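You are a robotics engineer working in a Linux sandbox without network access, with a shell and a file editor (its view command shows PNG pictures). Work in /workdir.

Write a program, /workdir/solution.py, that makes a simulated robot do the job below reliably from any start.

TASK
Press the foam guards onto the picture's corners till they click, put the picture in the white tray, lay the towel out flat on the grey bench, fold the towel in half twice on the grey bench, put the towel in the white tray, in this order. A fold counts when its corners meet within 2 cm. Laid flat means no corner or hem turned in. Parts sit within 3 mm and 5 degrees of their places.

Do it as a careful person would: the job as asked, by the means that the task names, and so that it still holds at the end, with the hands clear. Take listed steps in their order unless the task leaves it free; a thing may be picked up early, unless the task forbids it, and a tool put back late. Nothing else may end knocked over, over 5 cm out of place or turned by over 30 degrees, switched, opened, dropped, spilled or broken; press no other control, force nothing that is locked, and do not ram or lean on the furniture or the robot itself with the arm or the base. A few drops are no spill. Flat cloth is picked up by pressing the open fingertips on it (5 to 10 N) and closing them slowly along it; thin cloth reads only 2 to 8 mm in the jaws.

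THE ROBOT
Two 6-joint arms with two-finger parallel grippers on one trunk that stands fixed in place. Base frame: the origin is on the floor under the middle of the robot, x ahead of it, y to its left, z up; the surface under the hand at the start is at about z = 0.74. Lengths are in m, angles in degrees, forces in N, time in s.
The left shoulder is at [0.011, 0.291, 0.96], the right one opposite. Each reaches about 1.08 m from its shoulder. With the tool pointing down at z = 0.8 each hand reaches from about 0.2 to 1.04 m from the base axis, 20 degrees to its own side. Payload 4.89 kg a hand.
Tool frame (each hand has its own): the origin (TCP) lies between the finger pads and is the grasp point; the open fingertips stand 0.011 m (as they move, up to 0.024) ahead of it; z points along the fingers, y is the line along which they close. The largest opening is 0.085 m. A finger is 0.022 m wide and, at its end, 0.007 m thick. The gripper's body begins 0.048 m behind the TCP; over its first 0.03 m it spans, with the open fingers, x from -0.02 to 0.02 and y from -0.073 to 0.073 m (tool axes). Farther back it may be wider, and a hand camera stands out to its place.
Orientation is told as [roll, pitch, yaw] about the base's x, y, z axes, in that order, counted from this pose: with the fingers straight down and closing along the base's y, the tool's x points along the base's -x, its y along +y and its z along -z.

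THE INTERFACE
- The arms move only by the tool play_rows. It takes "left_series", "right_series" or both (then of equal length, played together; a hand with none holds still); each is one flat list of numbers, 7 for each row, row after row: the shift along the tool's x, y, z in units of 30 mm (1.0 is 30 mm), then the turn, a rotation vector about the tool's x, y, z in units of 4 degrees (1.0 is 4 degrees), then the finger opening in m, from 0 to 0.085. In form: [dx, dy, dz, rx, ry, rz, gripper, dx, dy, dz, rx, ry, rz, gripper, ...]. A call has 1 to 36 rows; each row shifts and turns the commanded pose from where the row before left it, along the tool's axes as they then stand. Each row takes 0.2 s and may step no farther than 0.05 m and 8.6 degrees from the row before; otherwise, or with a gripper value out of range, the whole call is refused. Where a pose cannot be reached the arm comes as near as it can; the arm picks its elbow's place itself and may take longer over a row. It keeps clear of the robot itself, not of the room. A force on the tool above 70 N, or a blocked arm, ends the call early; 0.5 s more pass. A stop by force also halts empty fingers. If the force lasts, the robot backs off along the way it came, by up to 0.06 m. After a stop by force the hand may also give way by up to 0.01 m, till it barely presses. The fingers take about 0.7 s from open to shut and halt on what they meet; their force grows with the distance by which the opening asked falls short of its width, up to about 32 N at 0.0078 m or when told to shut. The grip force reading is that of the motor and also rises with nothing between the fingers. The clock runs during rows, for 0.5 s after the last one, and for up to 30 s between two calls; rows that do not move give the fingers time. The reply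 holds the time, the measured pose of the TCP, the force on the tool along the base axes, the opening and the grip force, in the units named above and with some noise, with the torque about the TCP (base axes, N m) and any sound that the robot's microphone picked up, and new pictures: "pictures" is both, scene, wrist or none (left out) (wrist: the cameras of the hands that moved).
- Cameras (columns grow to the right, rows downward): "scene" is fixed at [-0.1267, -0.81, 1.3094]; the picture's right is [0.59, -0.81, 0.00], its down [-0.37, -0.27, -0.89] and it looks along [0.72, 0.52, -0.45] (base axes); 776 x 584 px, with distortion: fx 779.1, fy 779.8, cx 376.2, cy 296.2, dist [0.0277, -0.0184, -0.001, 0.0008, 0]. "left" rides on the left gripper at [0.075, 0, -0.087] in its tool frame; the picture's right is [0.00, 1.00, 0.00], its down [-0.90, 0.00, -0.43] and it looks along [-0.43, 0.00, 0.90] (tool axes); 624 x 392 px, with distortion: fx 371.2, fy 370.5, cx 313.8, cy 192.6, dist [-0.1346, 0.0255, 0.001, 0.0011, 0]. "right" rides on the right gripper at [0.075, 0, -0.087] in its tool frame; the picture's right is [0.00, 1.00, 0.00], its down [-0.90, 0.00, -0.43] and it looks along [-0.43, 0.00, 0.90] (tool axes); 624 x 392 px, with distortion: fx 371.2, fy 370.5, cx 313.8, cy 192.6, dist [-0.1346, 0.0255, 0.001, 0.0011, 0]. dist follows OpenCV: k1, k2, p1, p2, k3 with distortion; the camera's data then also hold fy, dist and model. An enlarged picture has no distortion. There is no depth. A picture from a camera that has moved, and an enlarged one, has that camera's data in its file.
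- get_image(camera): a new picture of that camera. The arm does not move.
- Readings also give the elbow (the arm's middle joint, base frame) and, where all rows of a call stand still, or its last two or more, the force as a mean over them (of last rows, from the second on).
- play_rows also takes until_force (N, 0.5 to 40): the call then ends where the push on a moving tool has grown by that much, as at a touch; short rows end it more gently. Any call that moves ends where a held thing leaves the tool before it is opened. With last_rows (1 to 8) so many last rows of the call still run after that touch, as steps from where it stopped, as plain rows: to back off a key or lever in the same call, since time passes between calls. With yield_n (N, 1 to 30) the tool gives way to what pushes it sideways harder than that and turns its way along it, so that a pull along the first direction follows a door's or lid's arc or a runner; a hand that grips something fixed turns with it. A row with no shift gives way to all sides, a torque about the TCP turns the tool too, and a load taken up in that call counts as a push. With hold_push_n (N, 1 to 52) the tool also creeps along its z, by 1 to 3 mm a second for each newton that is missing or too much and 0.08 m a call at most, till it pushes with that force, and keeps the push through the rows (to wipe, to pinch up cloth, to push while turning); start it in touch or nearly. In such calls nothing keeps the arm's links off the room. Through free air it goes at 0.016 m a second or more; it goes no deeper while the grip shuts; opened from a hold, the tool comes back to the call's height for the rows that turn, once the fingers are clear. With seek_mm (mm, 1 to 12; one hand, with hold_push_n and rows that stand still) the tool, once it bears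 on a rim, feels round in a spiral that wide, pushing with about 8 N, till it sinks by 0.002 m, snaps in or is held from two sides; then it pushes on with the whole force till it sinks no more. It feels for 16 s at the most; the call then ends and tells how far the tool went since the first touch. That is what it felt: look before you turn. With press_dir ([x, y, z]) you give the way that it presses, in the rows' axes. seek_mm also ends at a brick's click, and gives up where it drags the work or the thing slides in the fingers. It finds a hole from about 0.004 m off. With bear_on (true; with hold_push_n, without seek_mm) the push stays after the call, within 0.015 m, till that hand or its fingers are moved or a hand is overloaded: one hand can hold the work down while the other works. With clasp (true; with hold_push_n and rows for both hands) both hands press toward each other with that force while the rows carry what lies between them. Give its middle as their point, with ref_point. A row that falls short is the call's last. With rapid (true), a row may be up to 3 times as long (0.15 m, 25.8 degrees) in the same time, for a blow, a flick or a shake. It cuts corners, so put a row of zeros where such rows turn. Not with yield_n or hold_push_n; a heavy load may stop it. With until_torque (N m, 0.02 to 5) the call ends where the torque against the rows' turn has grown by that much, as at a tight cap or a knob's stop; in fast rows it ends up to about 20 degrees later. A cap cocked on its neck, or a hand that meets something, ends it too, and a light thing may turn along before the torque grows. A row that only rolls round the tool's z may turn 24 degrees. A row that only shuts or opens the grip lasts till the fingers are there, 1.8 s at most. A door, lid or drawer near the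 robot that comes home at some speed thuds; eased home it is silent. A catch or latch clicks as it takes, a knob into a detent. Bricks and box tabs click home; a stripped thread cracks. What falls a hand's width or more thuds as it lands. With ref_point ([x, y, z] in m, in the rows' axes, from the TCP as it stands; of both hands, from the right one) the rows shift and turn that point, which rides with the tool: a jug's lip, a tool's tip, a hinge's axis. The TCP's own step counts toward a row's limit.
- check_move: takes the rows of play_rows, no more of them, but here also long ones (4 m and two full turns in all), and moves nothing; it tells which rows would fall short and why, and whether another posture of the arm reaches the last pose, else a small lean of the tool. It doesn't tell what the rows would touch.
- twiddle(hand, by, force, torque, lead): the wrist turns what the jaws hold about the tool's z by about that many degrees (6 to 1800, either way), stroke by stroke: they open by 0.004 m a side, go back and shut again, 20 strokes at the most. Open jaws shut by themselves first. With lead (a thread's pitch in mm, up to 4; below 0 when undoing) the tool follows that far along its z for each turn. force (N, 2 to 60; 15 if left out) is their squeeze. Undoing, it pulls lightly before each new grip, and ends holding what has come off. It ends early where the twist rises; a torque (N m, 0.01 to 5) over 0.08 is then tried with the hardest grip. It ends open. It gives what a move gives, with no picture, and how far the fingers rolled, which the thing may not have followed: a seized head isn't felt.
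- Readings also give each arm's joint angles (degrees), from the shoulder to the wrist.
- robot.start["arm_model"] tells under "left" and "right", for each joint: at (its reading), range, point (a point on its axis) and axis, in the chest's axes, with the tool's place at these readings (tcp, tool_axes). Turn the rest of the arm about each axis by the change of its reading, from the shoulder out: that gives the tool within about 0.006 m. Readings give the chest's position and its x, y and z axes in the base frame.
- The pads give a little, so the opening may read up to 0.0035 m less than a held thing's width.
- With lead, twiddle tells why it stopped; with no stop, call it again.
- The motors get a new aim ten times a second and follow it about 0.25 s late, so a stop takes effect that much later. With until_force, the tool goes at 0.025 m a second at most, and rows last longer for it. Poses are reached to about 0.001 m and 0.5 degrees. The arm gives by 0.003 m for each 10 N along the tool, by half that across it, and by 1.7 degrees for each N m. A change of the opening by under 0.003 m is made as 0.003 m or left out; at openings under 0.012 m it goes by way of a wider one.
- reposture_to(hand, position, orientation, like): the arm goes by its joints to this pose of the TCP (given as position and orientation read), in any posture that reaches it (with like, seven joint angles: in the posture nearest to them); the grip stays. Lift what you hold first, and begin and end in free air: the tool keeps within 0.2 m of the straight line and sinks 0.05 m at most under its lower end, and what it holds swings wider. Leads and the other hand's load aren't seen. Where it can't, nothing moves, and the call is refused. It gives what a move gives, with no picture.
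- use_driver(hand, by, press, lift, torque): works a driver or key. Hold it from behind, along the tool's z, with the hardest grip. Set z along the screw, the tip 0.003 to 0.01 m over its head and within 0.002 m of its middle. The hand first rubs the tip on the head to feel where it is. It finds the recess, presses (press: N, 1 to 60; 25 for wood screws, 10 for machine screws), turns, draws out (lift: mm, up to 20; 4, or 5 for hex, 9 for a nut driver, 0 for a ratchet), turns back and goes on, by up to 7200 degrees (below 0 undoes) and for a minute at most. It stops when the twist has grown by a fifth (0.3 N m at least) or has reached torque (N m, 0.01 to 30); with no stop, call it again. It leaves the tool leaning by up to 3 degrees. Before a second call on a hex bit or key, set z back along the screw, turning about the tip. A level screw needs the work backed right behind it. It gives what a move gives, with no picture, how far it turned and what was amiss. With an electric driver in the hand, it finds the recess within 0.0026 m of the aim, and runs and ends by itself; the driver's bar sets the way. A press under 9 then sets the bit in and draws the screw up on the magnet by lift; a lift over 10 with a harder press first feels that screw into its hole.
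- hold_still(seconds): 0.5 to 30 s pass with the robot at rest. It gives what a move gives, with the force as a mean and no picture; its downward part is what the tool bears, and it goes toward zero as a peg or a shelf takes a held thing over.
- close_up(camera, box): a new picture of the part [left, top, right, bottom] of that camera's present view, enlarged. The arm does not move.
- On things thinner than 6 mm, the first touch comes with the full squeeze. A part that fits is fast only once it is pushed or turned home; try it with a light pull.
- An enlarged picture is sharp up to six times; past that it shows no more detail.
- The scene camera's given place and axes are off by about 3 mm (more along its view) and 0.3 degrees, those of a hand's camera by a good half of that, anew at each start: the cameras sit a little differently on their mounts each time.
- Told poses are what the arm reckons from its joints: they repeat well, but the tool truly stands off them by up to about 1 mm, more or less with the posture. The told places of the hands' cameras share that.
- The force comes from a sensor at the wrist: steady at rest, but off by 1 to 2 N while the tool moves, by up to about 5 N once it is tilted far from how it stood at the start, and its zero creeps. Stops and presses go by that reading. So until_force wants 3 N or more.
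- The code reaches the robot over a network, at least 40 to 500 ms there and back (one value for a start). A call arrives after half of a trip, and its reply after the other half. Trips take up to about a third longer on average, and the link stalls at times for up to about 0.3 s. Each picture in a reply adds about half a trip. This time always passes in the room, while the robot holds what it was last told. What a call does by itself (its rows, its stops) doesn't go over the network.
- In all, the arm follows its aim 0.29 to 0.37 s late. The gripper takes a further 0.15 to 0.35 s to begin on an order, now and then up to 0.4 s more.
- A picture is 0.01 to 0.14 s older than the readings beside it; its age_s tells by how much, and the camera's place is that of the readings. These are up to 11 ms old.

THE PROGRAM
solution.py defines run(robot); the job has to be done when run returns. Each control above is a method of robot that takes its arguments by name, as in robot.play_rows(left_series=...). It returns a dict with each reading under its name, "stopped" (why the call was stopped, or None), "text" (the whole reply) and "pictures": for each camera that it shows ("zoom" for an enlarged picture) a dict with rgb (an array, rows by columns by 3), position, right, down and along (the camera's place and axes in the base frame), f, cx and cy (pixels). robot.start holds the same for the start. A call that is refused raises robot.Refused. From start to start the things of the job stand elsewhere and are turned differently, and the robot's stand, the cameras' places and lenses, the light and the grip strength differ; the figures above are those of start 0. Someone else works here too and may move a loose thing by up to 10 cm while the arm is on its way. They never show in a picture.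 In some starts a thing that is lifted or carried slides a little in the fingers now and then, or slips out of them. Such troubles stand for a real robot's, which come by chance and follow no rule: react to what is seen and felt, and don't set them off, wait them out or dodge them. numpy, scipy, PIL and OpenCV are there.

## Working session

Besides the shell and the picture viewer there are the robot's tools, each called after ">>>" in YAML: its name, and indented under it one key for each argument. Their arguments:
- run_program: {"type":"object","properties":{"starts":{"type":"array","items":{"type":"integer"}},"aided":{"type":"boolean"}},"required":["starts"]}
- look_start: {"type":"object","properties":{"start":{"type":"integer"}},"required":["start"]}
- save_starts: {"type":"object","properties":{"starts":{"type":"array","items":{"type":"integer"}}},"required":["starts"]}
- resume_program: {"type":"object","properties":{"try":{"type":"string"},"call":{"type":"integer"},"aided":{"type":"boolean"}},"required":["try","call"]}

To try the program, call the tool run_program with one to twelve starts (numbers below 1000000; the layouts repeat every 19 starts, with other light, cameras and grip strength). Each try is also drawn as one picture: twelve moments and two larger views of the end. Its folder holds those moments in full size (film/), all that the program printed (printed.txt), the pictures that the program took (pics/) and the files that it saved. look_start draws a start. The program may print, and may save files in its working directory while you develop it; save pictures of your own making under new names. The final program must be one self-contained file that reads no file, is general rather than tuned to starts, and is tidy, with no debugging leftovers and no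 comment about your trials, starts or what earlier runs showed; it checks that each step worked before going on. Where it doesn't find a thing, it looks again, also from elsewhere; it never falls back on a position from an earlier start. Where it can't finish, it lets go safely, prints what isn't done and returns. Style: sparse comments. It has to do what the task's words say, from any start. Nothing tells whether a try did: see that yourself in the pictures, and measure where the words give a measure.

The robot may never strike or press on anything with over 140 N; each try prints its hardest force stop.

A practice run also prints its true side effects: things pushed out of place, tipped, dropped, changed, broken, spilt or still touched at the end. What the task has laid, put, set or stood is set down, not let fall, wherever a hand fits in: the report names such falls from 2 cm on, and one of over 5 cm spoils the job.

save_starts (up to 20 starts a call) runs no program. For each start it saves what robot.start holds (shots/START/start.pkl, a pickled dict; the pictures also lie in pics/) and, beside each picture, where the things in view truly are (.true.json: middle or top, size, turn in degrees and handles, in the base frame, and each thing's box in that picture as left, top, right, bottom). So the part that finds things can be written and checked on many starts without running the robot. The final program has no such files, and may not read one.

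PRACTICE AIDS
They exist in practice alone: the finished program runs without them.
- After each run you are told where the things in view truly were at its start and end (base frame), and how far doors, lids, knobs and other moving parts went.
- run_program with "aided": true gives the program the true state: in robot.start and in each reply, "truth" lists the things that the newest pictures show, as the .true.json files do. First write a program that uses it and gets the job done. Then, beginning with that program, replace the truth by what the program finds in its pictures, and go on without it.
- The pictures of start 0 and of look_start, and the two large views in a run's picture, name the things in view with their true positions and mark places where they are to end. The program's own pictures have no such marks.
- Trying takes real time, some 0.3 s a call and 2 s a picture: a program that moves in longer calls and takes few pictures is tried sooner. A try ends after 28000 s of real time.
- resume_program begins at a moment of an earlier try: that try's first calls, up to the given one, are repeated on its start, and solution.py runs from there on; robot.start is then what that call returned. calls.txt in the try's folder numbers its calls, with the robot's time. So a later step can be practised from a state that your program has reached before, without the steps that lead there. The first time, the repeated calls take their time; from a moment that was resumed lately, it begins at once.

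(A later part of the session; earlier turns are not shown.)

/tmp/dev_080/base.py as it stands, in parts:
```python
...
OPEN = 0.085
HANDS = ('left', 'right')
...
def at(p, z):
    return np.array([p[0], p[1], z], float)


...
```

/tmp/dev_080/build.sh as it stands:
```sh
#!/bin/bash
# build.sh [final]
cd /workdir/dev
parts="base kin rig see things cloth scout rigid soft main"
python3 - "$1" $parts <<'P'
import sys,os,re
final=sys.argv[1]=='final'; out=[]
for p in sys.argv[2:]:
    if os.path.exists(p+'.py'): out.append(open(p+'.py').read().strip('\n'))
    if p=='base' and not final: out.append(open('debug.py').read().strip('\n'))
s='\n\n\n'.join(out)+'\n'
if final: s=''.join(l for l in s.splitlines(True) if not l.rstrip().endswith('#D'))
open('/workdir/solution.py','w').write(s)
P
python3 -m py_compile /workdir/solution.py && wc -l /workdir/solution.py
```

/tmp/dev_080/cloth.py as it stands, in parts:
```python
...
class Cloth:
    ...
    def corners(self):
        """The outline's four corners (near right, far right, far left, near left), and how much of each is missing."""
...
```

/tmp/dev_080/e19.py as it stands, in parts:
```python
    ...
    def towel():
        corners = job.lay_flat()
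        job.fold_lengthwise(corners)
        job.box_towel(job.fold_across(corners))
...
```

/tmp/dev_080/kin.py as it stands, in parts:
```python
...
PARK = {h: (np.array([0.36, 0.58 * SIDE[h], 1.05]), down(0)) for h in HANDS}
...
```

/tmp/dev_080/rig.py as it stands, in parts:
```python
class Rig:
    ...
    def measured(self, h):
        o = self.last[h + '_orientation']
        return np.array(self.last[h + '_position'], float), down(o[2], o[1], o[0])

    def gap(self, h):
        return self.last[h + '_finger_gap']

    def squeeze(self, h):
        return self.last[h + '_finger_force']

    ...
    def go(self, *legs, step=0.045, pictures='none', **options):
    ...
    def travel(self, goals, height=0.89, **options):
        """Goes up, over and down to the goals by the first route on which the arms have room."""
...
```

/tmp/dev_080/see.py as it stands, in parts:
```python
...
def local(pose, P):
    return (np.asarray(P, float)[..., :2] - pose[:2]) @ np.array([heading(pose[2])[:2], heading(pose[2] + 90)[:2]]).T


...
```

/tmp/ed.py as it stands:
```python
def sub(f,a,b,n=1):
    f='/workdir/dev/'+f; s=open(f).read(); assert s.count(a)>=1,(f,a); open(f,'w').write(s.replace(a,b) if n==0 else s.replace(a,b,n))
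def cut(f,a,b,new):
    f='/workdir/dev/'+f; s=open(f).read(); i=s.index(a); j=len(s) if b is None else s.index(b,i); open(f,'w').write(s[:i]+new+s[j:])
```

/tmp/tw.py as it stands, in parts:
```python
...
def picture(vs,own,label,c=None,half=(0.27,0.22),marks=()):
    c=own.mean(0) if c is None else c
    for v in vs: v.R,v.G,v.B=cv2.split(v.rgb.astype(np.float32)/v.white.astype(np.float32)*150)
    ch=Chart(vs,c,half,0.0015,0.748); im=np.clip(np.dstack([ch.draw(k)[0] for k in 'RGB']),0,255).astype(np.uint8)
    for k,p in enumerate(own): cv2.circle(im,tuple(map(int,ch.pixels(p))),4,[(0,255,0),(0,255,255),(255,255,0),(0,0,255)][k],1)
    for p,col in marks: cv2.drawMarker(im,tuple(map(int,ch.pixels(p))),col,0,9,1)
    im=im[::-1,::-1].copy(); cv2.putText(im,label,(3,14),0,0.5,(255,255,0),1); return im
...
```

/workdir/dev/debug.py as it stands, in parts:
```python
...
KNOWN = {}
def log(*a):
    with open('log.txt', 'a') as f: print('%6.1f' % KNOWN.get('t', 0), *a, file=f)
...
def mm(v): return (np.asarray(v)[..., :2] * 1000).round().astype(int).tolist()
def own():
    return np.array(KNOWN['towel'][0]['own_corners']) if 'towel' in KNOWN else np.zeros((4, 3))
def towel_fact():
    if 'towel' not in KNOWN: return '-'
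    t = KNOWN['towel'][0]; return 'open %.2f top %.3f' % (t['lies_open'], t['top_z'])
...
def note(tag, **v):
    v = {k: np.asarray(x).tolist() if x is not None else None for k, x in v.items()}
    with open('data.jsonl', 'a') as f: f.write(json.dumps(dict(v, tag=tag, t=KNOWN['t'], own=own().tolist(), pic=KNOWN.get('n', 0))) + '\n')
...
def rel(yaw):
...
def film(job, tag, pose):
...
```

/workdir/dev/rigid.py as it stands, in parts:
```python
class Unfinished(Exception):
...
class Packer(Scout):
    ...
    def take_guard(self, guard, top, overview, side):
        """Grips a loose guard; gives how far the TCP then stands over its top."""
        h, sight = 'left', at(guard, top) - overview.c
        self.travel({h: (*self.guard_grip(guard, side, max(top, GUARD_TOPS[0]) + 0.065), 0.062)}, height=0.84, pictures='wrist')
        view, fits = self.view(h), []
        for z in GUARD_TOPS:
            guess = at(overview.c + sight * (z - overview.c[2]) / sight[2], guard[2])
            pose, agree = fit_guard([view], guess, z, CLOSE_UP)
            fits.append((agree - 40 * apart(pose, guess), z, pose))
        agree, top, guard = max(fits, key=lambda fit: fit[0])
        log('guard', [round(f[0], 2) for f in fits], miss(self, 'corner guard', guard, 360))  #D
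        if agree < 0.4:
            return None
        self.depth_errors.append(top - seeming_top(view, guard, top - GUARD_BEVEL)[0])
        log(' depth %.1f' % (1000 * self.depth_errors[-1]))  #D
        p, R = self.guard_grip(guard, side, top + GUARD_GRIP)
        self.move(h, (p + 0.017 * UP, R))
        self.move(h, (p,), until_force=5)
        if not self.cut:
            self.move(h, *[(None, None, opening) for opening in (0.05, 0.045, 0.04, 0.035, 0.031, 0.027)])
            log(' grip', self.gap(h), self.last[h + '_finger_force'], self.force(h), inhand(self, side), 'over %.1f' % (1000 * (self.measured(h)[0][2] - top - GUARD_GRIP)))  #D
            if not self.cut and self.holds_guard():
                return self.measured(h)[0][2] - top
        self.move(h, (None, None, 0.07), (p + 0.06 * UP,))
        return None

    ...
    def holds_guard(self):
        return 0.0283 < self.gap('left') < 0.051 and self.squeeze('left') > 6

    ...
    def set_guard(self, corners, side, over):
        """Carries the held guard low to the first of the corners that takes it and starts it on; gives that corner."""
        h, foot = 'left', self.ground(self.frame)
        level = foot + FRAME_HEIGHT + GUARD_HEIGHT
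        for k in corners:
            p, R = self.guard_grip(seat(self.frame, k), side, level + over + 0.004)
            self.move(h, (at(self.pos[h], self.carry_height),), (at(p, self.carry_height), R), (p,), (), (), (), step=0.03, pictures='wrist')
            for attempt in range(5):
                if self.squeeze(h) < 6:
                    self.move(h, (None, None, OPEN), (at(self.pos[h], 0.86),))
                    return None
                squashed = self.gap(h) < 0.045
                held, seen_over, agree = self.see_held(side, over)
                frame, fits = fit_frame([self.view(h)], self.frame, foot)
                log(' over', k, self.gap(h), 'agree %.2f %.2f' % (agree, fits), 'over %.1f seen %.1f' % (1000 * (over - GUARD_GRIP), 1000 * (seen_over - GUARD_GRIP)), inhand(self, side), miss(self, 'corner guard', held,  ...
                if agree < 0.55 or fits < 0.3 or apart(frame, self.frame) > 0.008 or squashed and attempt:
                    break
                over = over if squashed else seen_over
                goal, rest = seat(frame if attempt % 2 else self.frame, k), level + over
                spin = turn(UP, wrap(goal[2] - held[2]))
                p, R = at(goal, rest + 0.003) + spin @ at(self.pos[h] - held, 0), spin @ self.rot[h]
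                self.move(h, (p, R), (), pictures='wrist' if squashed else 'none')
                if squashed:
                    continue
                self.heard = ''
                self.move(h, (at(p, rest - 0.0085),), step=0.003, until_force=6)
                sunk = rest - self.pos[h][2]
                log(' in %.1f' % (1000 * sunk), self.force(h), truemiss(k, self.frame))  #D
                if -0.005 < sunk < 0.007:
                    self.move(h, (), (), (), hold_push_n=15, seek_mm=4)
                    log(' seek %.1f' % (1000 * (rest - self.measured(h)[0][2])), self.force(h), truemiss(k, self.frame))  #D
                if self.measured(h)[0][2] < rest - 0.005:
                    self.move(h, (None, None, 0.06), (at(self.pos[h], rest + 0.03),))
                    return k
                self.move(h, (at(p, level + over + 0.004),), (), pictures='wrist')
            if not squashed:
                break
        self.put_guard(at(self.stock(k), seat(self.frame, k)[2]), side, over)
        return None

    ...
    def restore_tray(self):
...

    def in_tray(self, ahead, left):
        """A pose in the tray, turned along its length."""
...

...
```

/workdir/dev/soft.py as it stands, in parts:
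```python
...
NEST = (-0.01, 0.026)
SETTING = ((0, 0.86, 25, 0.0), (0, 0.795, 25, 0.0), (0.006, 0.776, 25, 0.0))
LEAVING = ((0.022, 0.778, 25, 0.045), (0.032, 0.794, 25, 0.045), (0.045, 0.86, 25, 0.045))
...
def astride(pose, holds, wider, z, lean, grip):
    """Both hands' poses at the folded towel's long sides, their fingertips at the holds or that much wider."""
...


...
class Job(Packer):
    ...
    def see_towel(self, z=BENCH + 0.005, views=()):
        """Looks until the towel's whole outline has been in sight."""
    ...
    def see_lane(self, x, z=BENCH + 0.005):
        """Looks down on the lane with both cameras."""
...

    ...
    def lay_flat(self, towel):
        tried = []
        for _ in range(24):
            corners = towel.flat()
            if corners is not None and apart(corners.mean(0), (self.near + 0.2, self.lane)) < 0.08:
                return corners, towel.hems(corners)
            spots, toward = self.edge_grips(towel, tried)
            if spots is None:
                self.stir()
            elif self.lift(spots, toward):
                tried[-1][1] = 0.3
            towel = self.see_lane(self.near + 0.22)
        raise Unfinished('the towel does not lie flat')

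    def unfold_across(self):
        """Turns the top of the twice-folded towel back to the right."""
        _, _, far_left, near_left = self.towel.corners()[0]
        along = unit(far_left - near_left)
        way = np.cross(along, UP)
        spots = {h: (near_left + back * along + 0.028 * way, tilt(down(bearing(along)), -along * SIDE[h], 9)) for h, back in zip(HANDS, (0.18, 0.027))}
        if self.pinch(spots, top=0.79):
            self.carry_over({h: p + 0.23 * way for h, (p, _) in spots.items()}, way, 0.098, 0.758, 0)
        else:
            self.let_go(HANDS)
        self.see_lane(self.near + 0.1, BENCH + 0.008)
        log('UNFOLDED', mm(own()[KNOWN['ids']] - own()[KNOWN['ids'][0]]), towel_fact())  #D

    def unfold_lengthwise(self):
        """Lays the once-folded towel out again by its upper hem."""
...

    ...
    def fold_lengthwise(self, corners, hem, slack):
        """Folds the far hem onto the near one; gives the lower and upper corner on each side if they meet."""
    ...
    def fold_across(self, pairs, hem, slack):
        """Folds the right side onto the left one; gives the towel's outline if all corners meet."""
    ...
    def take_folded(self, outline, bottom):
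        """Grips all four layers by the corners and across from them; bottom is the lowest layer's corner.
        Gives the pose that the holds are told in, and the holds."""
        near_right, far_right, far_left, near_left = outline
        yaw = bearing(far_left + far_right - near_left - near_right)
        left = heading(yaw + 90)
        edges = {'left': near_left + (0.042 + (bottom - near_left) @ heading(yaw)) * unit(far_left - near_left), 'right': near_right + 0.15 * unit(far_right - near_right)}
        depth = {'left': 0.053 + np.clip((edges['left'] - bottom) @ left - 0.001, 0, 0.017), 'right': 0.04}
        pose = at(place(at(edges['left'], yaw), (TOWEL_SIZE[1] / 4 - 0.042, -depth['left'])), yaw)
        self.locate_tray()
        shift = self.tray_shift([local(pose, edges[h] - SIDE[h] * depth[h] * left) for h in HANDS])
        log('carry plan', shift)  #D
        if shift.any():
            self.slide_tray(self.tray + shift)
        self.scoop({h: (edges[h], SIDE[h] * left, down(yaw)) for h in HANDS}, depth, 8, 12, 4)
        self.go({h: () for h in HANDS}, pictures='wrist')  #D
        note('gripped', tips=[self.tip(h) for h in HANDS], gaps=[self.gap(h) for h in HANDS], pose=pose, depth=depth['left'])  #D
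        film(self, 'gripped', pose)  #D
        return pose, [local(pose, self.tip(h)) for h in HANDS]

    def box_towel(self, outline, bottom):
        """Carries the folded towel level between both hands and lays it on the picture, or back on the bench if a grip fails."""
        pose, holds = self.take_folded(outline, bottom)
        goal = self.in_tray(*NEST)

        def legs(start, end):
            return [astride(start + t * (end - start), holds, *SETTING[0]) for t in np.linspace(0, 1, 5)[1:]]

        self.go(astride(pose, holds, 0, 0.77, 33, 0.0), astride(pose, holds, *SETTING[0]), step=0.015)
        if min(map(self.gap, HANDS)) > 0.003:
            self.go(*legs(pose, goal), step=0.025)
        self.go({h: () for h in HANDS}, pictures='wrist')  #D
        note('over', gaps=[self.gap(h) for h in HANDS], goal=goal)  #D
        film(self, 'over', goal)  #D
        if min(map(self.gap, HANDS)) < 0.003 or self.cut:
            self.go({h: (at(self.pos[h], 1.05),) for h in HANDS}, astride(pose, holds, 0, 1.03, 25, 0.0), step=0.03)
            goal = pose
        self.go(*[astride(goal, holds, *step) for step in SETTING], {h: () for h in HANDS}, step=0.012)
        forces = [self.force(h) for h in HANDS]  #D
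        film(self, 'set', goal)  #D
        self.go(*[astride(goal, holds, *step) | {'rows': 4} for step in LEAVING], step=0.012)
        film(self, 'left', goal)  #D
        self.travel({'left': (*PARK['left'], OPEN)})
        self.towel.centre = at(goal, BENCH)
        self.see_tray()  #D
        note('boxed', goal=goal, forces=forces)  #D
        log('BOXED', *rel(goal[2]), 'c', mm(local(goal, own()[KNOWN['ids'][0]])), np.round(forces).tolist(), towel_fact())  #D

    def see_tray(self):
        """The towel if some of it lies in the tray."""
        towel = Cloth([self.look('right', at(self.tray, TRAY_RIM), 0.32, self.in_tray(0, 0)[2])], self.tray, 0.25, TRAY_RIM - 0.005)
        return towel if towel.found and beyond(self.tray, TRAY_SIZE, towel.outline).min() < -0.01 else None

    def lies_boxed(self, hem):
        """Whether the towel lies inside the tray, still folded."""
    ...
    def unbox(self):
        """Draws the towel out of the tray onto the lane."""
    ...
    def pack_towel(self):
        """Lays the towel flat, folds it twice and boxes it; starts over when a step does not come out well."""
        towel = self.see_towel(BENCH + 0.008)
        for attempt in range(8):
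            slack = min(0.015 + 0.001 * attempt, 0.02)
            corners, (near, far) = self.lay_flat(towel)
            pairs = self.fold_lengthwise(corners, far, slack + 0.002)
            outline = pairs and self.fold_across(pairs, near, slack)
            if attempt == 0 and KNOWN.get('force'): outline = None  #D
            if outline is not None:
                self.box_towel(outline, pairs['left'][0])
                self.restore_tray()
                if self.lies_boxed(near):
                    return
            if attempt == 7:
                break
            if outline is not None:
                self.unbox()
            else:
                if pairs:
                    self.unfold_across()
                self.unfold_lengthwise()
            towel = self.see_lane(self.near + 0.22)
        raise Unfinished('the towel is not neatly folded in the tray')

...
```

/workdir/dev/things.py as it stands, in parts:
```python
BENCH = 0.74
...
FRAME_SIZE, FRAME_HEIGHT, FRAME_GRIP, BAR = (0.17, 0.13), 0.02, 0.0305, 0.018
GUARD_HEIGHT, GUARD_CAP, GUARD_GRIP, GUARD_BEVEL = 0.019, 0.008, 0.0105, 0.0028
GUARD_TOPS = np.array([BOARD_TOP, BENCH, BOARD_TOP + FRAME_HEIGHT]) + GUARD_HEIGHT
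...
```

```bash
cd /workdir; cp -r dev /tmp/dev_083; cat > /tmp/p.py <<'E'
exec(open('/tmp/ed.py').read())
sub('things.py',"0.019, 0.008, 0.0105, 0.0028","0.019, 0.008, 0.0095, 0.0028")
sub('rigid.py',"for opening in (0.05, 0.045, 0.04, 0.035, 0.031, 0.027)])","for opening in (0.05, 0.046, 0.042, 0.038, 0.034, 0.03)])")
sub('rigid.py',"return 0.0283 < self.gap('left') < 0.051 and self.squeeze('left') > 6","return 0.0312 < self.gap('left') < 0.051 and self.squeeze('left') > 5")
sub('rigid.py',"                if self.squeeze(h) < 6:","                if self.squeeze(h) < 5:")
sub('rigid.py',"at(p, rest - 0.0085),), step=0.003","at(p, rest - 0.008),), step=0.003")
sub('rigid.py',"if -0.005 < sunk < 0.007:","if -0.005 < sunk < 0.0065:")
sub('rigid.py',"if self.measured(h)[0][2] < rest - 0.005:","if self.measured(h)[0][2] < rest - 0.0045:")
sub('soft.py',"'left': 0.053 + np.clip","'left': 0.0505 + np.clip")
cut('soft.py',"    def box_towel(self","    def see_tray(self",'''    def box_towel(self, outline, bottom, bite):
        """Carries the folded towel level between both hands and lays it on the picture. Jaws that read less than bite
        have missed the lowest corner, which would tuck under: then it goes back on the bench, and the answer is False."""
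        pose, holds = self.take_folded(outline, bottom)
        goal = self.in_tray(*NEST)

        def legs(start, end):
            return [astride(start + t * (end - start), holds, *SETTING[0]) for t in np.linspace(0, 1, 5)[1:]]

        self.go(astride(pose, holds, 0, 0.77, 33, 0.0), astride(pose, holds, *SETTING[0]), step=0.015)
        note('lifted', gaps=[self.gap(h) for h in HANDS])  #D
        if min(map(self.gap, HANDS)) > 0.003:
            self.go(*legs(pose, goal), step=0.025)
        self.go({h: () for h in HANDS}, pictures='wrist')  #D
        note('over', gaps=[self.gap(h) for h in HANDS], goal=goal)  #D
        lost, thin = min(map(self.gap, HANDS)) < 0.003 or self.cut, self.gap('left') < bite
        if lost:
            self.go({h: (at(self.pos[h], 1.05),) for h in HANDS}, astride(pose, holds, 0, 1.03, 25, 0.0), step=0.03)
        elif thin:
            self.go(*legs(goal, pose), step=0.025)
        goal = pose if lost or thin else goal
        self.go(*[astride(goal, holds, *step) for step in SETTING], {h: () for h in HANDS}, step=0.012)
        self.go(*[astride(goal, holds, *step) | {'rows': 4} for step in LEAVING], step=0.012)
        self.travel({'left': (*PARK['left'], OPEN)})
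        self.towel.centre = at(goal, BENCH)
        self.see_tray() if not (lost or thin) else self.see_towel(BENCH + 0.012)  #D
        note('boxed', goal=goal, back=lost or thin)  #D
        log('PUTBACK' if lost or thin else 'BOXED', *rel(goal[2]), 'c', mm(local(goal, own()[KNOWN['ids'][0]])), towel_fact())  #D
        self.restore_tray()
        return lost or not thin

''')
cut('soft.py',"            if outline is not None:\n                self.box_towel","            towel = self.see_lane(self.near + 0.22)\n        raise Unfinished('the towel is not neatly",'''            if outline is not None and self.box_towel(outline, pairs['left'][0], 0.01185 - 0.0004 * attempt):
                if self.lies_boxed(near):
                    return
                if attempt < 7:
                    self.unbox()
            elif attempt < 7:
                if outline is not None:
                    self.see_towel(BENCH + 0.012)
                if pairs:
                    self.unfold_across()
                self.unfold_lengthwise()
''')
E
cat /tmp/ed.py; cd dev; python3 /tmp/p.py; sed -n '/def pack_towel/,/def let_down/p' soft.py
```

```text
def sub(f,a,b,n=1):
    f='/workdir/dev/'+f; s=open(f).read(); assert s.count(a)>=1,(f,a); open(f,'w').write(s.replace(a,b) if n==0 else s.replace(a,b,n))
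def cut(f,a,b,new):
    f='/workdir/dev/'+f; s=open(f).read(); i=s.index(a); j=len(s) if b is None else s.index(b,i); open(f,'w').write(s[:i]+new+s[j:])
    def pack_towel(self):
        """Lays the towel flat, folds it twice and boxes it; starts over when a step does not come out well."""
        towel = self.see_towel(BENCH + 0.008)
        for attempt in range(8):
            slack = min(0.015 + 0.001 * attempt, 0.02)
            corners, (near, far) = self.lay_flat(towel)
            pairs = self.fold_lengthwise(corners, far, slack + 0.002)
            outline = pairs and self.fold_across(pairs, near, slack)
            if attempt == 0 and KNOWN.get('force'): outline = None  #D
            if outline is not None and self.box_towel(outline, pairs['left'][0], 0.01185 - 0.0004 * attempt):
                if self.lies_boxed(near):
                    return
                if attempt < 7:
                    self.unbox()
            elif attempt < 7:
                if outline is not None:
                    self.see_towel(BENCH + 0.012)
                if pairs:
                    self.unfold_across()
                self.unfold_lengthwise()
            towel = self.see_lane(self.near + 0.22)
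        raise Unfinished('the towel is not neatly folded in the tray')

    def let_down(self):
```

```bash
cd /workdir; cat > /tmp/p.py <<'E'
exec(open('/tmp/ed.py').read())
cut('soft.py',"            slack = min(0.015 + 0.001","            towel = self.see_lane(self.near + 0.22)\n        raise Unfinished('the towel is not neatly",'''            slack, bite = min(0.015 + 0.001 * attempt, 0.02), 0.01185 - 0.0004 * attempt
            corners, (near, far) = self.lay_flat(towel)
            pairs = self.fold_lengthwise(corners, far, slack + 0.002)
            outline = pairs and self.fold_across(pairs, near, slack)
            parted = outline is not None and self.box_towel(outline, pairs['left'][0], bite)
            if parted and self.lies_boxed(near):
                return
            if attempt == 7:
                break
            if parted:
                self.unbox()
            else:
                if pairs:
                    self.unfold_across()
                self.unfold_lengthwise()
''')
sub('soft.py',"_, _, far_left, near_left = self.towel.corners()[0]","_, _, far_left, near_left = self.see_towel(BENCH + 0.012).corners()[0]")
sub('soft.py',"        film(self, 'gripped', pose)  #D\n","")
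E
cd dev; python3 /tmp/p.py; cd ..; dev/build.sh; grep -n "GUARD_GRIP" dev/rigid.py | cut -c1-160; cat dev/cloth.py
```

```text
1686 /workdir/solution.py
219:        p, R = self.guard_grip(guard, side, top + GUARD_GRIP)
224:            log(' grip', self.gap(h), self.last[h + '_finger_force'], self.force(h), inhand(self, side), 'over %.1f' % (1000 * (self.measured(h)[0][2] - top
274:                log(' over', k, self.gap(h), 'agree %.2f %.2f' % (agree, fits), 'over %.1f seen %.1f' % (1000 * (over - GUARD_GRIP), 1000 * (seen_over - GUA
TOWEL_SIZE, LAYER = (0.295, 0.414), 0.0055
STRIPE, STRIPE_PITCH, SELVAGE = 0.0162, 0.07, 0.0008
FIRST_STRIPE = {'cream': 0.074, 'red': 0.0595}
HEM_BANDS = {'cream': ((0.003, 0.012, 1), (0.022, 0.062, 0), (0.074, 0.082, 1)),
             'red': ((0.004, 0.045, 0), (0.057, 0.066, 1), (0.078, 0.09, 0))}
Tip = namedtuple('Tip', 'point run ahead behind doubt hem')


def disc(radius, res):
    return cv2.getStructuringElement(cv2.MORPH_ELLIPSE, (2 * round(radius / res) + 1,) * 2)


class Cloth:
    """The towel as seen from above: its mask, its cream stripes and its outline, which runs anticlockwise."""

    STEP = 0.002

    def __init__(self, views, centre, half, z):
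        self.chart = chart = Chart(views, centre, half, 0.0015, z)
        red, self.seen = chart.draw('red')
        red = cv2.morphologyEx(np.uint8(red > 0.5), cv2.MORPH_OPEN, disc(0.003, chart.res))
        banded = cv2.morphologyEx(red, cv2.MORPH_CLOSE, disc(0.012, chart.res))
        count, labels, stats, _ = cv2.connectedComponentsWithStats(banded)
        self.found = count > 1 and stats[1:, 4].max() * chart.res ** 2 > 0.008
        if not self.found:
            return
        self.red = red * (labels == 1 + np.argmax(stats[1:, 4]))
        self.cream = self.adjoining(chart.draw('cream')[0] > 0.5, chart.draw('light')[0], banded)
        whole = cv2.morphologyEx(self.red | self.cream, cv2.MORPH_CLOSE, disc(0.0045, chart.res))
        whole = cv2.morphologyEx(whole, cv2.MORPH_OPEN, disc(0.003, chart.res))
        contour = max(cv2.findContours(whole, cv2.RETR_EXTERNAL, cv2.CHAIN_APPROX_NONE)[0], key=cv2.contourArea)
        self.mask = cv2.drawContours(np.zeros_like(whole), [contour], -1, 1, -1)
        self.cream *= self.mask
        self.area = self.mask.sum() * chart.res ** 2
        self.centre = chart.P[self.mask > 0].mean(0)
        hidden = chart.point(contour[cv2.erode(self.seen, np.ones((7, 7)), borderValue=0)[contour[:, 0, 1], contour[:, 0, 0]] == 0, 0, ::-1])
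        self.hidden = hidden[len(hidden) // 2] if len(hidden) > 3 else None
        ring = gaussian_filter1d(chart.point(contour[:, 0, ::-1]), 1.2, axis=0, mode='wrap')
        if np.cross(ring, np.roll(ring, -1, 0))[:, 2].sum() < 0:
            ring = ring[::-1]
        run = np.r_[0, np.cumsum(np.linalg.norm(np.diff(ring, axis=0), axis=1))]
        self.outline = np.stack([np.interp(np.arange(0, run[-1], self.STEP), run, c) for c in ring.T], 1)

    def adjoining(self, pale, light, banded):
        """The pale cells between red bands, or next to one and lighter than the bench beyond."""
        cells, nearest = distance_transform_edt(self.red == 0, return_indices=True)
        way = (np.indices(pale.shape) - nearest) / np.maximum(cells, 1)
        beyond = map_coordinates(light, nearest + way * 0.026 / self.chart.res, order=0, mode='nearest')
        pale = pale & ((banded > 0) | (light > 1.07 * beyond)) & (cells * self.chart.res < STRIPE + 0.005)
        return np.uint8(pale & pale[tuple(np.int32(np.round(nearest + way * np.minimum(cells, 4))))] & (self.red == 0))

    def along(self, i, start, end):
        steps = np.arange(round(abs(start) / self.STEP), round(abs(end) / self.STEP) + 1) * int(np.sign(end))
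        return self.outline[(i + steps) % len(self.outline)]

    def likeness(self, point, hem, side, bands):
        """How well the stripes by a point match those by a corner with its hem that way."""
        shares = []
        for start, end, pale in bands:
            P = point + np.linspace(0.006, 0.055, 10)[:, None, None] * hem + np.linspace(start, end, 6)[:, None] * side
            shares.append(map_coordinates(self.cream if pale else self.red, self.chart.pixels(P).T[::-1], order=0).mean())
        return np.mean(shares) / 2 + min(shares) / 2

    def tips(self):
        """Where the outline is pointed, each place with the doubt that it is a corner of the towel and not of a fold."""
        k, found = round(0.03 / self.STEP), []
        ahead, behind = np.roll(self.outline, -k, 0) - self.outline, np.roll(self.outline, k, 0) - self.outline
        angles = np.degrees(np.arctan2(np.cross(ahead, behind)[:, 2], np.sum(ahead * behind, 1))) % 360
        for i in np.flatnonzero((angles == minimum_filter1d(angles, 2 * k + 1, mode='wrap')) & (angles < 150)):
            point, ways = self.outline[i], [unit(np.diff(self.along(i, s * 0.008, s * 0.045), axis=0).sum(0)) for s in (1, -1)]
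            angle = (bearing(ways[1]) - bearing(ways[0])) % 360
            like, hem = max((self.likeness(point, *ways[::way], bands), hem) for hem, bands in HEM_BANDS.items() for way in (1, -1))
            pale = self.cream[(np.linalg.norm(self.chart.P - point, axis=-1) < 0.034) & (self.mask > 0)].mean()
            by_stripes, by_shape = 1.5 * (1 - like) + abs(angle - 88) / 70, 0.45 + 3 * pale + max(angle - 95, 0) / 100
            found.append(Tip(point, i * self.STEP, *ways, *min((by_stripes, hem), (by_shape, 'red'))))
        return found

    def edges(self):
        """Pairs of tips that may be the ends of an edge, in the outline's order, each with a cost; short hems cost least."""
        pairs, girth = [], len(self.outline) * self.STEP
        for first, second in itertools.permutations(self.tips(), 2):
            span, run = apart(first.point, second.point), (second.run - first.run) % girth
            long = first.hem != second.hem
            if span > 0.12 and run < girth / 2:
                misfit = 20 * max(span - TOWEL_SIZE[long] - 0.015, 0) + 3 * abs(run - TOWEL_SIZE[long]) + 5 * max(0.2 - span, 0)
                pairs.append((first.doubt + second.doubt + misfit + 0.25 * long, first, second))
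        return pairs

    def corners(self):
        """The outline's four corners (near right, far right, far left, near left), and how much of each is missing."""
        found, missing = [], []
        yaw = wrap(cv2.minAreaRect(np.float32(self.outline[:, :2]))[2], 90)
        for slant in (-135, -45, 45, 135):
            i = np.argmax(self.outline @ heading(yaw + slant))
            lines = []
            for sign in (1, -1):
                dx, dy, x, y = cv2.fitLine(np.float32(self.along(i, sign * 0.008, sign * 0.05)[:, :2]), cv2.DIST_HUBER, 0.001, 1e-4, 1e-4)[:, 0]
                inward = np.array([-dy, dx]) * np.sign(np.array([-dy, dx]) @ (self.centre[:2] - (x, y)))
                lines.append((inward, inward @ (x, y) + SELVAGE))
            (n, c), (m, d) = lines
            square = abs(n @ m) < 0.45
            corner = at(np.linalg.solve([n, m], [c, d]), self.chart.z) if square else self.outline[i]
            found.append(corner)
            missing.append(apart(corner, self.outline[i]) if square else 0.03)
        return np.array(found), np.array(missing)

    def hems(self, corners):
        """The colours of the flat towel's near and far hem."""
        along = unit(corners[1] - corners[0])
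        left = np.cross(UP, along)
        ways = ((left, along), (left, -along), (-left, -along), (-left, along))
        return max(itertools.permutations(HEM_BANDS), key=lambda hems: sum(
            self.likeness(corner, *way, HEM_BANDS[hem]) for corner, way, hem in zip(corners, ways, hems + hems[::-1])))

    def top_corner(self, corner, along, out, hem, z):
        """The top layer's corner near a corner of the outline, from where its first two stripes end; along runs down the side edge."""
        res, ends, first = 0.0005, [], FIRST_STRIPE[hem]
        for middle in (first, first + STRIPE_PITCH):
            s, t = middle + np.arange(-0.05, 0.05, res), np.arange(-0.07, 0.025, res)
            P = at(corner, z) + s[:, None, None] * along + t[:, None] * out
            red = self.chart.draw('red', P=P)[0]
            pale = cv2.blur(1 - red, (round(0.016 / res), round(STRIPE / res)))[30:-30]
            (i, j), (m, n) = [(30 + pale[:, k].argmax(), k) for k in (20, 70)]
            if min(pale[i - 30, j], pale[m - 30, n]) < 0.6:
                return None
            rows = m + (np.arange(n, len(t)) - n) * (m - i) / (n - j)
            lines = [map_coordinates(red, [rows + d / res, np.arange(n, len(t))], order=1) > 0.5 for d in (-0.005, -0.002, 0.002, 0.005, -0.013, 0.013)]
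            runs = [np.argmax(np.r_[line != (k >= 4), True]) for k, line in enumerate(lines)]
            end = min(sorted(runs[:4])[0], max(runs[4:]), len(rows) - 1)
            ends.append(at(corner, z) + (s[0] + res * rows[end]) * along + (t[n + end] - SELVAGE) * out)
        return ends[0] + first * unit(unit(ends[0] - ends[1]) - 2 * along)

    def flat(self):
        """The corners if the towel lies square and open, with no corner or hem turned in."""
        corners, missing = self.corners()
        lengths = np.array([apart(corners[k], corners[k - 1]) for k in range(4)])
        error = lengths - np.tile(TOWEL_SIZE, 2)
        log('flat?', 'area %.4f' % self.area, (error * 1000).round(), (missing * 1000).round(), mm(corners[:, None] - own()[np.linalg.norm(corners[:, None] - own(), axis=-1).argmin(1)][:, None]), towel_fact())  #D
        return corners if self.area > 0.117 and missing.max() < 0.0065 and -0.016 < error.min() and error.max() < 0.012 else None
```

>>> run_program:
  starts: [108,109,110,111,112,113,116,120,121,125,128,131]
  aided: true

```text
start 108: the program ran to its end; ended at 1907 s after 543 calls; force stops 0; side effects: none; picture: runs/084_start108/film.png
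truly, at the start (base frame, m): corner guard middle [0.661, -0.162, 0.763], turned 41.0 degrees; corner guard middle [0.612, -0.104, 0.763], turned 41.0 degrees; corner guard middle [0.737, -0.097, 0.763], turned 41.0 degrees; corner guard middle [0.688, -0.039, 0.763], turned 41.0 degrees; picture middle [0.566, 0.026, 0.764], turned 41.0 degrees; white tray top [0.476, -0.569, 0.744], turned -107.0 degrees; towel middle [0.45, -0.219, 0.762], its own corners [[0.413, -0.249, 0.743], [0.517, -0.299, 0.743], [0.439, -0.072, 0.744], [0.314, -0.239, 0.743]], 27% lying open; grey bench top [0.67, -0.32, 0.74], turned -90.0 degrees; white tray middle [0.476, -0.569, 0.767], turned -107.0 degrees; picture board middle [0.617, -0.034, 0.749], turned 41.0 degrees
truly, at the end (base frame, m): corner guard middle [0.564, -0.577, 0.763], turned 163.0 degrees; corner guard middle [0.538, -0.667, 0.763], turned 73.0 degrees; corner guard middle [0.41, -0.629, 0.763], turned -17.0 degrees; picture middle [0.487, -0.603, 0.754], turned 163.0 degrees; white tray top [0.476, -0.568, 0.744], turned -107.0 degrees; towel middle [0.464, -0.549, 0.772], its own corners [[0.391, -0.457, 0.749], [0.397, -0.453, 0.751], [0.39, -0.463, 0.766], [0.392, -0.464, 0.747]], 23% lying open; grey bench top [0.67, -0.32, 0.74], turned -90.0 degrees; white tray middle [0.476, -0.568, 0.767], turned -107.0 degrees

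start 109: the program ran to its end; ended at 465 s after 144 calls; force stops 0; side effects: none; picture: runs/084_start109/film.png
truly, at the start (base frame, m): corner guard middle [0.509, 0.252, 0.763], turned -81.0 degrees; corner guard middle [0.584, 0.264, 0.763], turned -81.0 degrees; corner guard middle [0.524, 0.153, 0.763], turned -81.0 degrees; corner guard middle [0.6, 0.165, 0.763], turned -81.0 degrees; picture middle [0.718, 0.234, 0.764], turned -81.0 degrees; towel middle [0.461, -0.009, 0.761], its own corners [[0.4, -0.034, 0.743], [0.51, -0.11, 0.743], [0.515, 0.109, 0.776], [0.309, 0.013, 0.744]], 30% lying open; grey bench top [0.67, -0.12, 0.74], turned -90.0 degrees; picture board middle [0.641, 0.222, 0.749], turned -81.0 degrees; white tray middle [0.473, -0.413, 0.767], turned -62.0 degrees
truly, at the end (base frame, m): corner guard middle [0.542, -0.357, 0.763], turned -152.0 degrees; corner guard middle [0.586, -0.44, 0.763], turned 118.0 degrees; corner guard middle [0.468, -0.501, 0.763], turned 28.0 degrees; picture middle [0.505, -0.429, 0.754], turned -152.0 degrees; towel middle [0.456, -0.417, 0.775], its own corners [[0.338, -0.393, 0.757], [0.345, -0.387, 0.75], [0.348, -0.393, 0.747], [0.348, -0.401, 0.771]], 22% lying open; grey bench top [0.67, -0.12, 0.74], turned -90.0 degrees; white tray middle [0.473, -0.413, 0.767], turned -62.0 degrees; orange t-shirt middle [0.671, -0.72, 0.772], its own corners (two of the hem, then the upper outer ends) [[0.586, -0.735, 0.742], [0.663, -0.717, 0.741], [0.719, -0.819, 0.741], [0.614, -0.646, 0.741]], the middle of its top edge [0.761, -0.748, 0.742], 20% lying open
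Not done: a guard does not seem to sit on its corner

start 110: the program ran to its end; ended at 838 s after 245 calls; force stops 0; side effects: none; picture: runs/084_start110/film.png
truly, at the start (base frame, m): corner guard middle [0.329, -0.026, 0.763], turned 3.0 degrees; corner guard middle [0.325, 0.05, 0.763], turned 3.0 degrees; corner guard middle [0.425, 0.056, 0.763], turned 1.0 degrees; picture middle [0.368, 0.18, 0.764], turned 3.0 degrees; towel middle [0.417, -0.109, 0.764], its own corners [[0.39, -0.147, 0.743], [0.498, -0.19, 0.743], [0.403, 0.028, 0.757], [0.276, -0.16, 0.745]], 29% lying open; grey bench top [0.62, -0.17, 0.74], turned -90.0 degrees; picture board middle [0.372, 0.102, 0.749], turned 3.0 degrees; white tray middle [0.398, -0.476, 0.767], turned -92.0 degrees
truly, at the end (base frame, m): corner guard middle [0.353, -0.552, 0.763], turned -3.0 degrees; corner guard middle [0.487, -0.557, 0.763], turned 88.0 degrees; corner guard middle [0.491, -0.464, 0.763], turned 177.0 degrees; picture middle [0.422, -0.508, 0.754], turned -3.0 degrees; white tray top [0.4, -0.476, 0.744], turned -92.0 degrees; towel middle [0.382, -0.47, 0.774], its own corners [[0.319, -0.405, 0.75], [0.297, -0.4, 0.76], [0.302, -0.394, 0.752], [0.309, -0.394, 0.749]], 22% lying open; grey bench top [0.62, -0.17, 0.74], turned -90.0 degrees; white tray middle [0.4, -0.476, 0.767], turned -92.0 degrees; orange t-shirt middle [0.621, -0.771, 0.772], its own corners (two of the hem, then the upper outer ends) [[0.536, -0.785, 0.742], [0.613, -0.767, 0.741], [0.669, -0.869, 0.741], [0.564, -0.697, 0.741]], the middle of its top edge [0.711, -0.799, 0.742], 20% lying open

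start 111: the program ran to its end; ended at 643 s after 199 calls; force stops 0; side effects: none; picture: runs/084_start111/film.png
truly, at the start (base frame, m): corner guard middle [0.379, -0.089, 0.763], turned -4.0 degrees; corner guard middle [0.384, -0.013, 0.763], turned -4.0 degrees; corner guard middle [0.479, -0.095, 0.763], turned -4.0 degrees; corner guard middle [0.484, -0.02, 0.763], turned -4.0 degrees; picture middle [0.442, 0.111, 0.764], turned -4.0 degrees; white tray top [0.478, -0.543, 0.744], turned -68.0 degrees; towel middle [0.503, -0.222, 0.76], its own corners [[0.477, -0.264, 0.743], [0.588, -0.299, 0.744], [0.503, -0.093, 0.783], [0.355, -0.272, 0.743]], 30% lying open; grey bench top [0.67, -0.27, 0.74], turned -90.0 degrees; white tray middle [0.478, -0.543, 0.767], turned -68.0 degrees; picture board middle [0.437, 0.033, 0.749], turned -4.0 degrees; orange t-shirt middle [0.671, -0.87, 0.772], its own corners (two of the hem, then the upper outer ends) [[0.586, -0.885, 0.742], [0.663, -0.867, 0.741], [0.719, -0.969, 0.741], [0.614, -0.796, 0.741]], the middle of its top edge [0.761, -0.898, 0.742], 20% lying open
truly, at the end (base frame, m): corner guard middle [0.557, -0.494, 0.763], turned -158.0 degrees; corner guard middle [0.591, -0.581, 0.763], turned 111.0 degrees; corner guard middle [0.467, -0.63, 0.763], turned 22.0 degrees; picture middle [0.512, -0.562, 0.754], turned -159.0 degrees; towel middle [0.464, -0.534, 0.776], its own corners [[0.368, -0.502, 0.747], [0.362, -0.493, 0.764], [0.359, -0.494, 0.752], [0.364, -0.504, 0.75]], 23% lying open; grey bench top [0.67, -0.27, 0.74], turned -90.0 degrees; white tray middle [0.479, -0.541, 0.767], turned -69.0 degrees

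start 112: the program ran to its end; ended at 1203 s after 359 calls; force stops 0; side effects: none; picture: runs/084_start112/film.png
truly, at the start (base frame, m): corner guard middle [0.446, 0.277, 0.763], turned -109.0 degrees; corner guard middle [0.518, 0.252, 0.763], turned -109.0 degrees; corner guard middle [0.414, 0.183, 0.763], turned -109.0 degrees; corner guard middle [0.486, 0.158, 0.763], turned -109.0 degrees; picture middle [0.623, 0.163, 0.764], turned -109.0 degrees; towel middle [0.48, -0.1, 0.762], its own corners [[0.441, -0.124, 0.743], [0.53, -0.2, 0.743], [0.506, 0.046, 0.744], [0.349, -0.087, 0.743]], 27% lying open; grey bench top [0.62, -0.17, 0.74], turned -90.0 degrees; picture board middle [0.549, 0.189, 0.749], turned -109.0 degrees; white tray middle [0.389, -0.459, 0.767], turned -99.0 degrees
truly, at the end (base frame, m): corner guard middle [0.483, -0.461, 0.763], turned 171.0 degrees; corner guard middle [0.468, -0.553, 0.763], turned 81.0 degrees; corner guard middle [0.336, -0.532, 0.763], turned -9.0 degrees; picture middle [0.41, -0.496, 0.754], turned 171.0 degrees; white tray top [0.389, -0.459, 0.744], turned -99.0 degrees; towel middle [0.38, -0.452, 0.775], its own corners [[0.296, -0.37, 0.772], [0.297, -0.376, 0.747], [0.3, -0.373, 0.752], [0.296, -0.37, 0.76]], 22% lying open; grey bench top [0.62, -0.17, 0.74], turned -90.0 degrees; white tray middle [0.389, -0.459, 0.767], turned -99.0 degrees; orange t-shirt middle [0.621, -0.771, 0.772], its own corners (two of the hem, then the upper outer ends) [[0.536, -0.785, 0.742], [0.613, -0.767, 0.741], [0.669, -0.869, 0.741], [0.564, -0.697, 0.741]], the middle of its top edge [0.711, -0.799, 0.742], 20% lying open

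start 113: the program ran to its end; ended at 1322 s after 381 calls; force stops 0; side effects: none; picture: runs/084_start113/film.png
truly, at the start (base frame, m): corner guard middle [0.636, 0.098, 0.763], turned 104.0 degrees; corner guard middle [0.562, 0.081, 0.763], turned 104.0 degrees; corner guard middle [0.612, 0.196, 0.763], turned 104.0 degrees; corner guard middle [0.538, 0.178, 0.763], turned 104.0 degrees; picture middle [0.426, 0.099, 0.764], turned 104.0 degrees; white tray top [0.473, -0.54, 0.744], turned -87.0 degrees; towel middle [0.421, -0.141, 0.761], its own corners [[0.386, -0.165, 0.743], [0.475, -0.241, 0.743], [0.456, -0.01, 0.743], [0.281, -0.102, 0.743]], 26% lying open; grey bench top [0.67, -0.22, 0.74], turned -90.0 degrees; picture board middle [0.502, 0.117, 0.749], turned 104.0 degrees; white tray middle [0.473, -0.54, 0.767], turned -87.0 degrees
truly, at the end (base frame, m): corner guard middle [0.437, -0.619, 0.763], turned 3.0 degrees; corner guard middle [0.57, -0.611, 0.763], turned 94.0 degrees; corner guard middle [0.565, -0.518, 0.763], turned -177.0 degrees; picture middle [0.501, -0.568, 0.754], turned 3.0 degrees; towel middle [0.458, -0.536, 0.775], its own corners [[0.37, -0.471, 0.747], [0.366, -0.469, 0.768], [0.37, -0.464, 0.76], [0.371, -0.464, 0.752]], 22% lying open; grey bench top [0.67, -0.22, 0.74], turned -90.0 degrees; white tray middle [0.473, -0.541, 0.767], turned -87.0 degrees

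start 116: the program ran to its end; ended at 521 s after 155 calls; force stops 0; side effects: none; picture: runs/084_start116/film.png
truly, at the start (base frame, m): corner guard middle [0.655, 0.179, 0.763], turned 177.0 degrees; corner guard middle [0.651, 0.103, 0.763], turned 177.0 degrees; corner guard middle [0.555, 0.184, 0.763], turned 177.0 degrees; corner guard middle [0.551, 0.108, 0.763], turned 177.0 degrees; picture middle [0.595, -0.022, 0.764], turned 177.0 degrees; white tray top [0.458, -0.547, 0.744], turned -91.0 degrees; towel middle [0.43, -0.212, 0.763], its own corners [[0.391, -0.238, 0.743], [0.492, -0.301, 0.743], [0.443, -0.078, 0.743], [0.292, -0.238, 0.743]], 25% lying open; grey bench top [0.67, -0.27, 0.74], turned -90.0 degrees; picture board middle [0.599, 0.056, 0.749], turned 177.0 degrees; white tray middle [0.458, -0.547, 0.767], turned -91.0 degrees
truly, at the end (base frame, m): corner guard middle [0.55, -0.533, 0.763], turned 179.0 degrees; corner guard middle [0.548, -0.626, 0.763], turned 89.0 degrees; corner guard middle [0.414, -0.623, 0.763], turned -1.0 degrees; picture middle [0.482, -0.578, 0.754], turned 179.0 degrees; white tray top [0.458, -0.547, 0.744], turned -91.0 degrees; towel middle [0.445, -0.539, 0.775], its own corners [[0.354, -0.465, 0.76], [0.356, -0.474, 0.754], [0.356, -0.472, 0.747], [0.352, -0.467, 0.769]], 23% lying open; grey bench top [0.67, -0.27, 0.74], turned -90.0 degrees; white tray middle [0.458, -0.547, 0.767], turned -91.0 degrees

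start 120: the program ran to its end; ended at 1328 s after 397 calls; force stops 0; side effects: none; picture: runs/084_start120/film.png
truly, at the start (base frame, m): corner guard middle [0.568, 0.107, 0.763], turned -18.0 degrees; corner guard middle [0.591, 0.18, 0.763], turned -18.0 degrees; corner guard middle [0.663, 0.077, 0.763], turned -18.0 degrees; corner guard middle [0.687, 0.149, 0.763], turned -18.0 degrees; picture middle [0.678, 0.286, 0.764], turned -18.0 degrees; white tray top [0.483, -0.477, 0.744], turned -90.0 degrees; towel middle [0.454, -0.053, 0.762], its own corners [[0.417, -0.078, 0.743], [0.511, -0.146, 0.743], [0.489, 0.087, 0.743], [0.315, -0.033, 0.743]], 26% lying open; grey bench top [0.72, -0.12, 0.74], turned -90.0 degrees; picture board middle [0.654, 0.212, 0.749], turned -18.0 degrees; white tray middle [0.483, -0.477, 0.767], turned -90.0 degrees
truly, at the end (base frame, m): corner guard middle [0.573, -0.464, 0.763], turned -180.0 degrees; corner guard middle [0.573, -0.557, 0.763], turned 90.0 degrees; corner guard middle [0.439, -0.557, 0.763], turned 0.0 degrees; picture middle [0.506, -0.51, 0.754], turned -180.0 degrees; towel middle [0.468, -0.47, 0.775], its own corners [[0.39, -0.411, 0.747], [0.381, -0.404, 0.76], [0.39, -0.391, 0.751], [0.387, -0.4, 0.748]], 23% lying open; grey bench top [0.72, -0.12, 0.74], turned -90.0 degrees; white tray middle [0.483, -0.477, 0.767], turned -90.0 degrees

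start 121: the program ran to its end; ended at 801 s after 253 calls; force stops 0; side effects: none; picture: runs/084_start121/film.png
truly, at the start (base frame, m): corner guard middle [0.521, 0.194, 0.763], turned -106.0 degrees; corner guard middle [0.595, 0.173, 0.763], turned -106.0 degrees; corner guard middle [0.494, 0.098, 0.763], turned -106.0 degrees; corner guard middle [0.568, 0.077, 0.763], turned -106.0 degrees; picture middle [0.704, 0.091, 0.764], turned -106.0 degrees; white tray top [0.545, -0.604, 0.744], turned -88.0 degrees; towel middle [0.658, -0.221, 0.759], its own corners [[0.612, -0.237, 0.743], [0.668, -0.339, 0.743], [0.76, -0.088, 0.743], [0.531, -0.131, 0.744]], 32% lying open; grey bench top [0.77, -0.27, 0.74], turned -90.0 degrees; picture board middle [0.629, 0.112, 0.749], turned -106.0 degrees; white tray middle [0.545, -0.604, 0.767], turned -88.0 degrees
truly, at the end (base frame, m): corner guard middle [0.633, -0.582, 0.763], turned -178.0 degrees; corner guard middle [0.636, -0.675, 0.763], turned 91.0 degrees; corner guard middle [0.502, -0.679, 0.763], turned 2.0 degrees; picture middle [0.568, -0.63, 0.754], turned -178.0 degrees; towel middle [0.529, -0.589, 0.774], its own corners [[0.433, -0.525, 0.769], [0.435, -0.526, 0.747], [0.435, -0.526, 0.752], [0.436, -0.514, 0.755]], 23% lying open; grey bench top [0.77, -0.27, 0.74], turned -90.0 degrees; white tray middle [0.543, -0.602, 0.767], turned -88.0 degrees

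start 125: the program ran to its end; ended at 761 s after 237 calls; force stops 0; side effects: none; picture: runs/084_start125/film.png
truly, at the start (base frame, m): corner guard middle [0.498, 0.147, 0.763], turned 157.0 degrees; corner guard middle [0.468, 0.077, 0.763], turned 157.0 degrees; corner guard middle [0.406, 0.186, 0.763], turned 157.0 degrees; corner guard middle [0.376, 0.116, 0.763], turned 157.0 degrees; picture middle [0.373, -0.022, 0.764], turned 157.0 degrees; towel middle [0.403, -0.203, 0.762], its own corners [[0.361, -0.231, 0.743], [0.444, -0.314, 0.745], [0.453, -0.077, 0.761], [0.258, -0.195, 0.744]], 29% lying open; grey bench top [0.62, -0.22, 0.74], turned -90.0 degrees; white tray middle [0.384, -0.571, 0.767], turned -85.0 degrees; picture board middle [0.403, 0.05, 0.749], turned 157.0 degrees; orange t-shirt middle [0.621, -0.82, 0.772], its own corners (two of the hem, then the upper outer ends) [[0.536, -0.835, 0.742], [0.613, -0.817, 0.741], [0.669, -0.919, 0.741], [0.564, -0.746, 0.741]], the middle of its top edge [0.711, -0.848, 0.742], 20% lying open
truly, at the end (base frame, m): corner guard middle [0.353, -0.652, 0.763], turned 6.0 degrees; corner guard middle [0.486, -0.639, 0.763], turned 95.0 degrees; corner guard middle [0.477, -0.546, 0.763], turned -175.0 degrees; picture middle [0.415, -0.599, 0.754], turned 5.0 degrees; white tray top [0.385, -0.571, 0.744], turned -85.0 degrees; towel middle [0.371, -0.554, 0.773], its own corners [[0.268, -0.496, 0.764], [0.274, -0.494, 0.747], [0.276, -0.49, 0.751], [0.274, -0.487, 0.756]], 23% lying open; grey bench top [0.62, -0.22, 0.74], turned -90.0 degrees; white tray middle [0.385, -0.571, 0.767], turned -85.0 degrees

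start 128: the program ran to its end; ended at 751 s after 237 calls; force stops 0; side effects: none; picture: runs/084_start128/film.png
truly, at the start (base frame, m): corner guard middle [0.509, 0.252, 0.763], turned -81.0 degrees; corner guard middle [0.584, 0.263, 0.763], turned -81.0 degrees; corner guard middle [0.525, 0.153, 0.763], turned -81.0 degrees; corner guard middle [0.6, 0.165, 0.763], turned -81.0 degrees; picture middle [0.718, 0.234, 0.764], turned -81.0 degrees; white tray top [0.473, -0.414, 0.744], turned -62.0 degrees; towel middle [0.461, -0.009, 0.761], its own corners [[0.4, -0.034, 0.743], [0.51, -0.11, 0.743], [0.515, 0.109, 0.776], [0.309, 0.013, 0.744]], 30% lying open; grey bench top [0.67, -0.12, 0.74], turned -90.0 degrees; white tray middle [0.473, -0.414, 0.767], turned -62.0 degrees; picture board middle [0.641, 0.222, 0.749], turned -81.0 degrees
truly, at the end (base frame, m): corner guard middle [0.545, -0.352, 0.763], turned -151.0 degrees; corner guard middle [0.59, -0.434, 0.763], turned 118.0 degrees; corner guard middle [0.472, -0.498, 0.763], turned 29.0 degrees; picture middle [0.509, -0.425, 0.754], turned -151.0 degrees; towel middle [0.457, -0.413, 0.775], its own corners [[0.35, -0.389, 0.747], [0.349, -0.387, 0.765], [0.348, -0.385, 0.757], [0.352, -0.384, 0.751]], 23% lying open; grey bench top [0.67, -0.12, 0.74], turned -90.0 degrees; white tray middle [0.473, -0.414, 0.767], turned -62.0 degrees; orange t-shirt middle [0.671, -0.721, 0.772], its own corners (two of the hem, then the upper outer ends) [[0.586, -0.735, 0.742], [0.663, -0.717, 0.741], [0.719, -0.819, 0.741], [0.614, -0.647, 0.741]], the middle of its top edge [0.761, -0.749, 0.742], 20% lying open

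start 131: the program ran to its end; ended at 1413 s after 432 calls; force stops 0; side effects: none; picture: runs/084_start131/film.png
truly, at the start (base frame, m): corner guard middle [0.446, 0.277, 0.763], turned -109.0 degrees; corner guard middle [0.518, 0.252, 0.763], turned -109.0 degrees; corner guard middle [0.414, 0.183, 0.763], turned -109.0 degrees; corner guard middle [0.486, 0.158, 0.763], turned -109.0 degrees; picture middle [0.623, 0.163, 0.764], turned -109.0 degrees; white tray top [0.389, -0.459, 0.744], turned -99.0 degrees; towel middle [0.48, -0.1, 0.762], its own corners [[0.441, -0.124, 0.743], [0.53, -0.2, 0.743], [0.506, 0.046, 0.744], [0.349, -0.087, 0.743]], 27% lying open; grey bench top [0.62, -0.17, 0.74], turned -90.0 degrees; picture board middle [0.549, 0.189, 0.749], turned -109.0 degrees; white tray middle [0.389, -0.459, 0.767], turned -99.0 degrees
truly, at the end (base frame, m): corner guard middle [0.48, -0.457, 0.763], turned 170.0 degrees; corner guard middle [0.465, -0.55, 0.763], turned 81.0 degrees; corner guard middle [0.333, -0.527, 0.763], turned -9.0 degrees; picture middle [0.407, -0.492, 0.754], turned 170.0 degrees; white tray top [0.39, -0.459, 0.744], turned -99.0 degrees; towel middle [0.377, -0.45, 0.776], its own corners [[0.302, -0.371, 0.747], [0.303, -0.363, 0.769], [0.303, -0.361, 0.756], [0.304, -0.366, 0.752]], 23% lying open; grey bench top [0.62, -0.17, 0.74], turned -90.0 degrees; white tray middle [0.39, -0.459, 0.767], turned -99.0 degrees; orange t-shirt middle [0.621, -0.771, 0.772], its own corners (two of the hem, then the upper outer ends) [[0.536, -0.785, 0.742], [0.613, -0.767, 0.741], [0.669, -0.869, 0.741], [0.564, -0.697, 0.741]], the middle of its top edge [0.711, -0.799, 0.742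], 20% lying open
```

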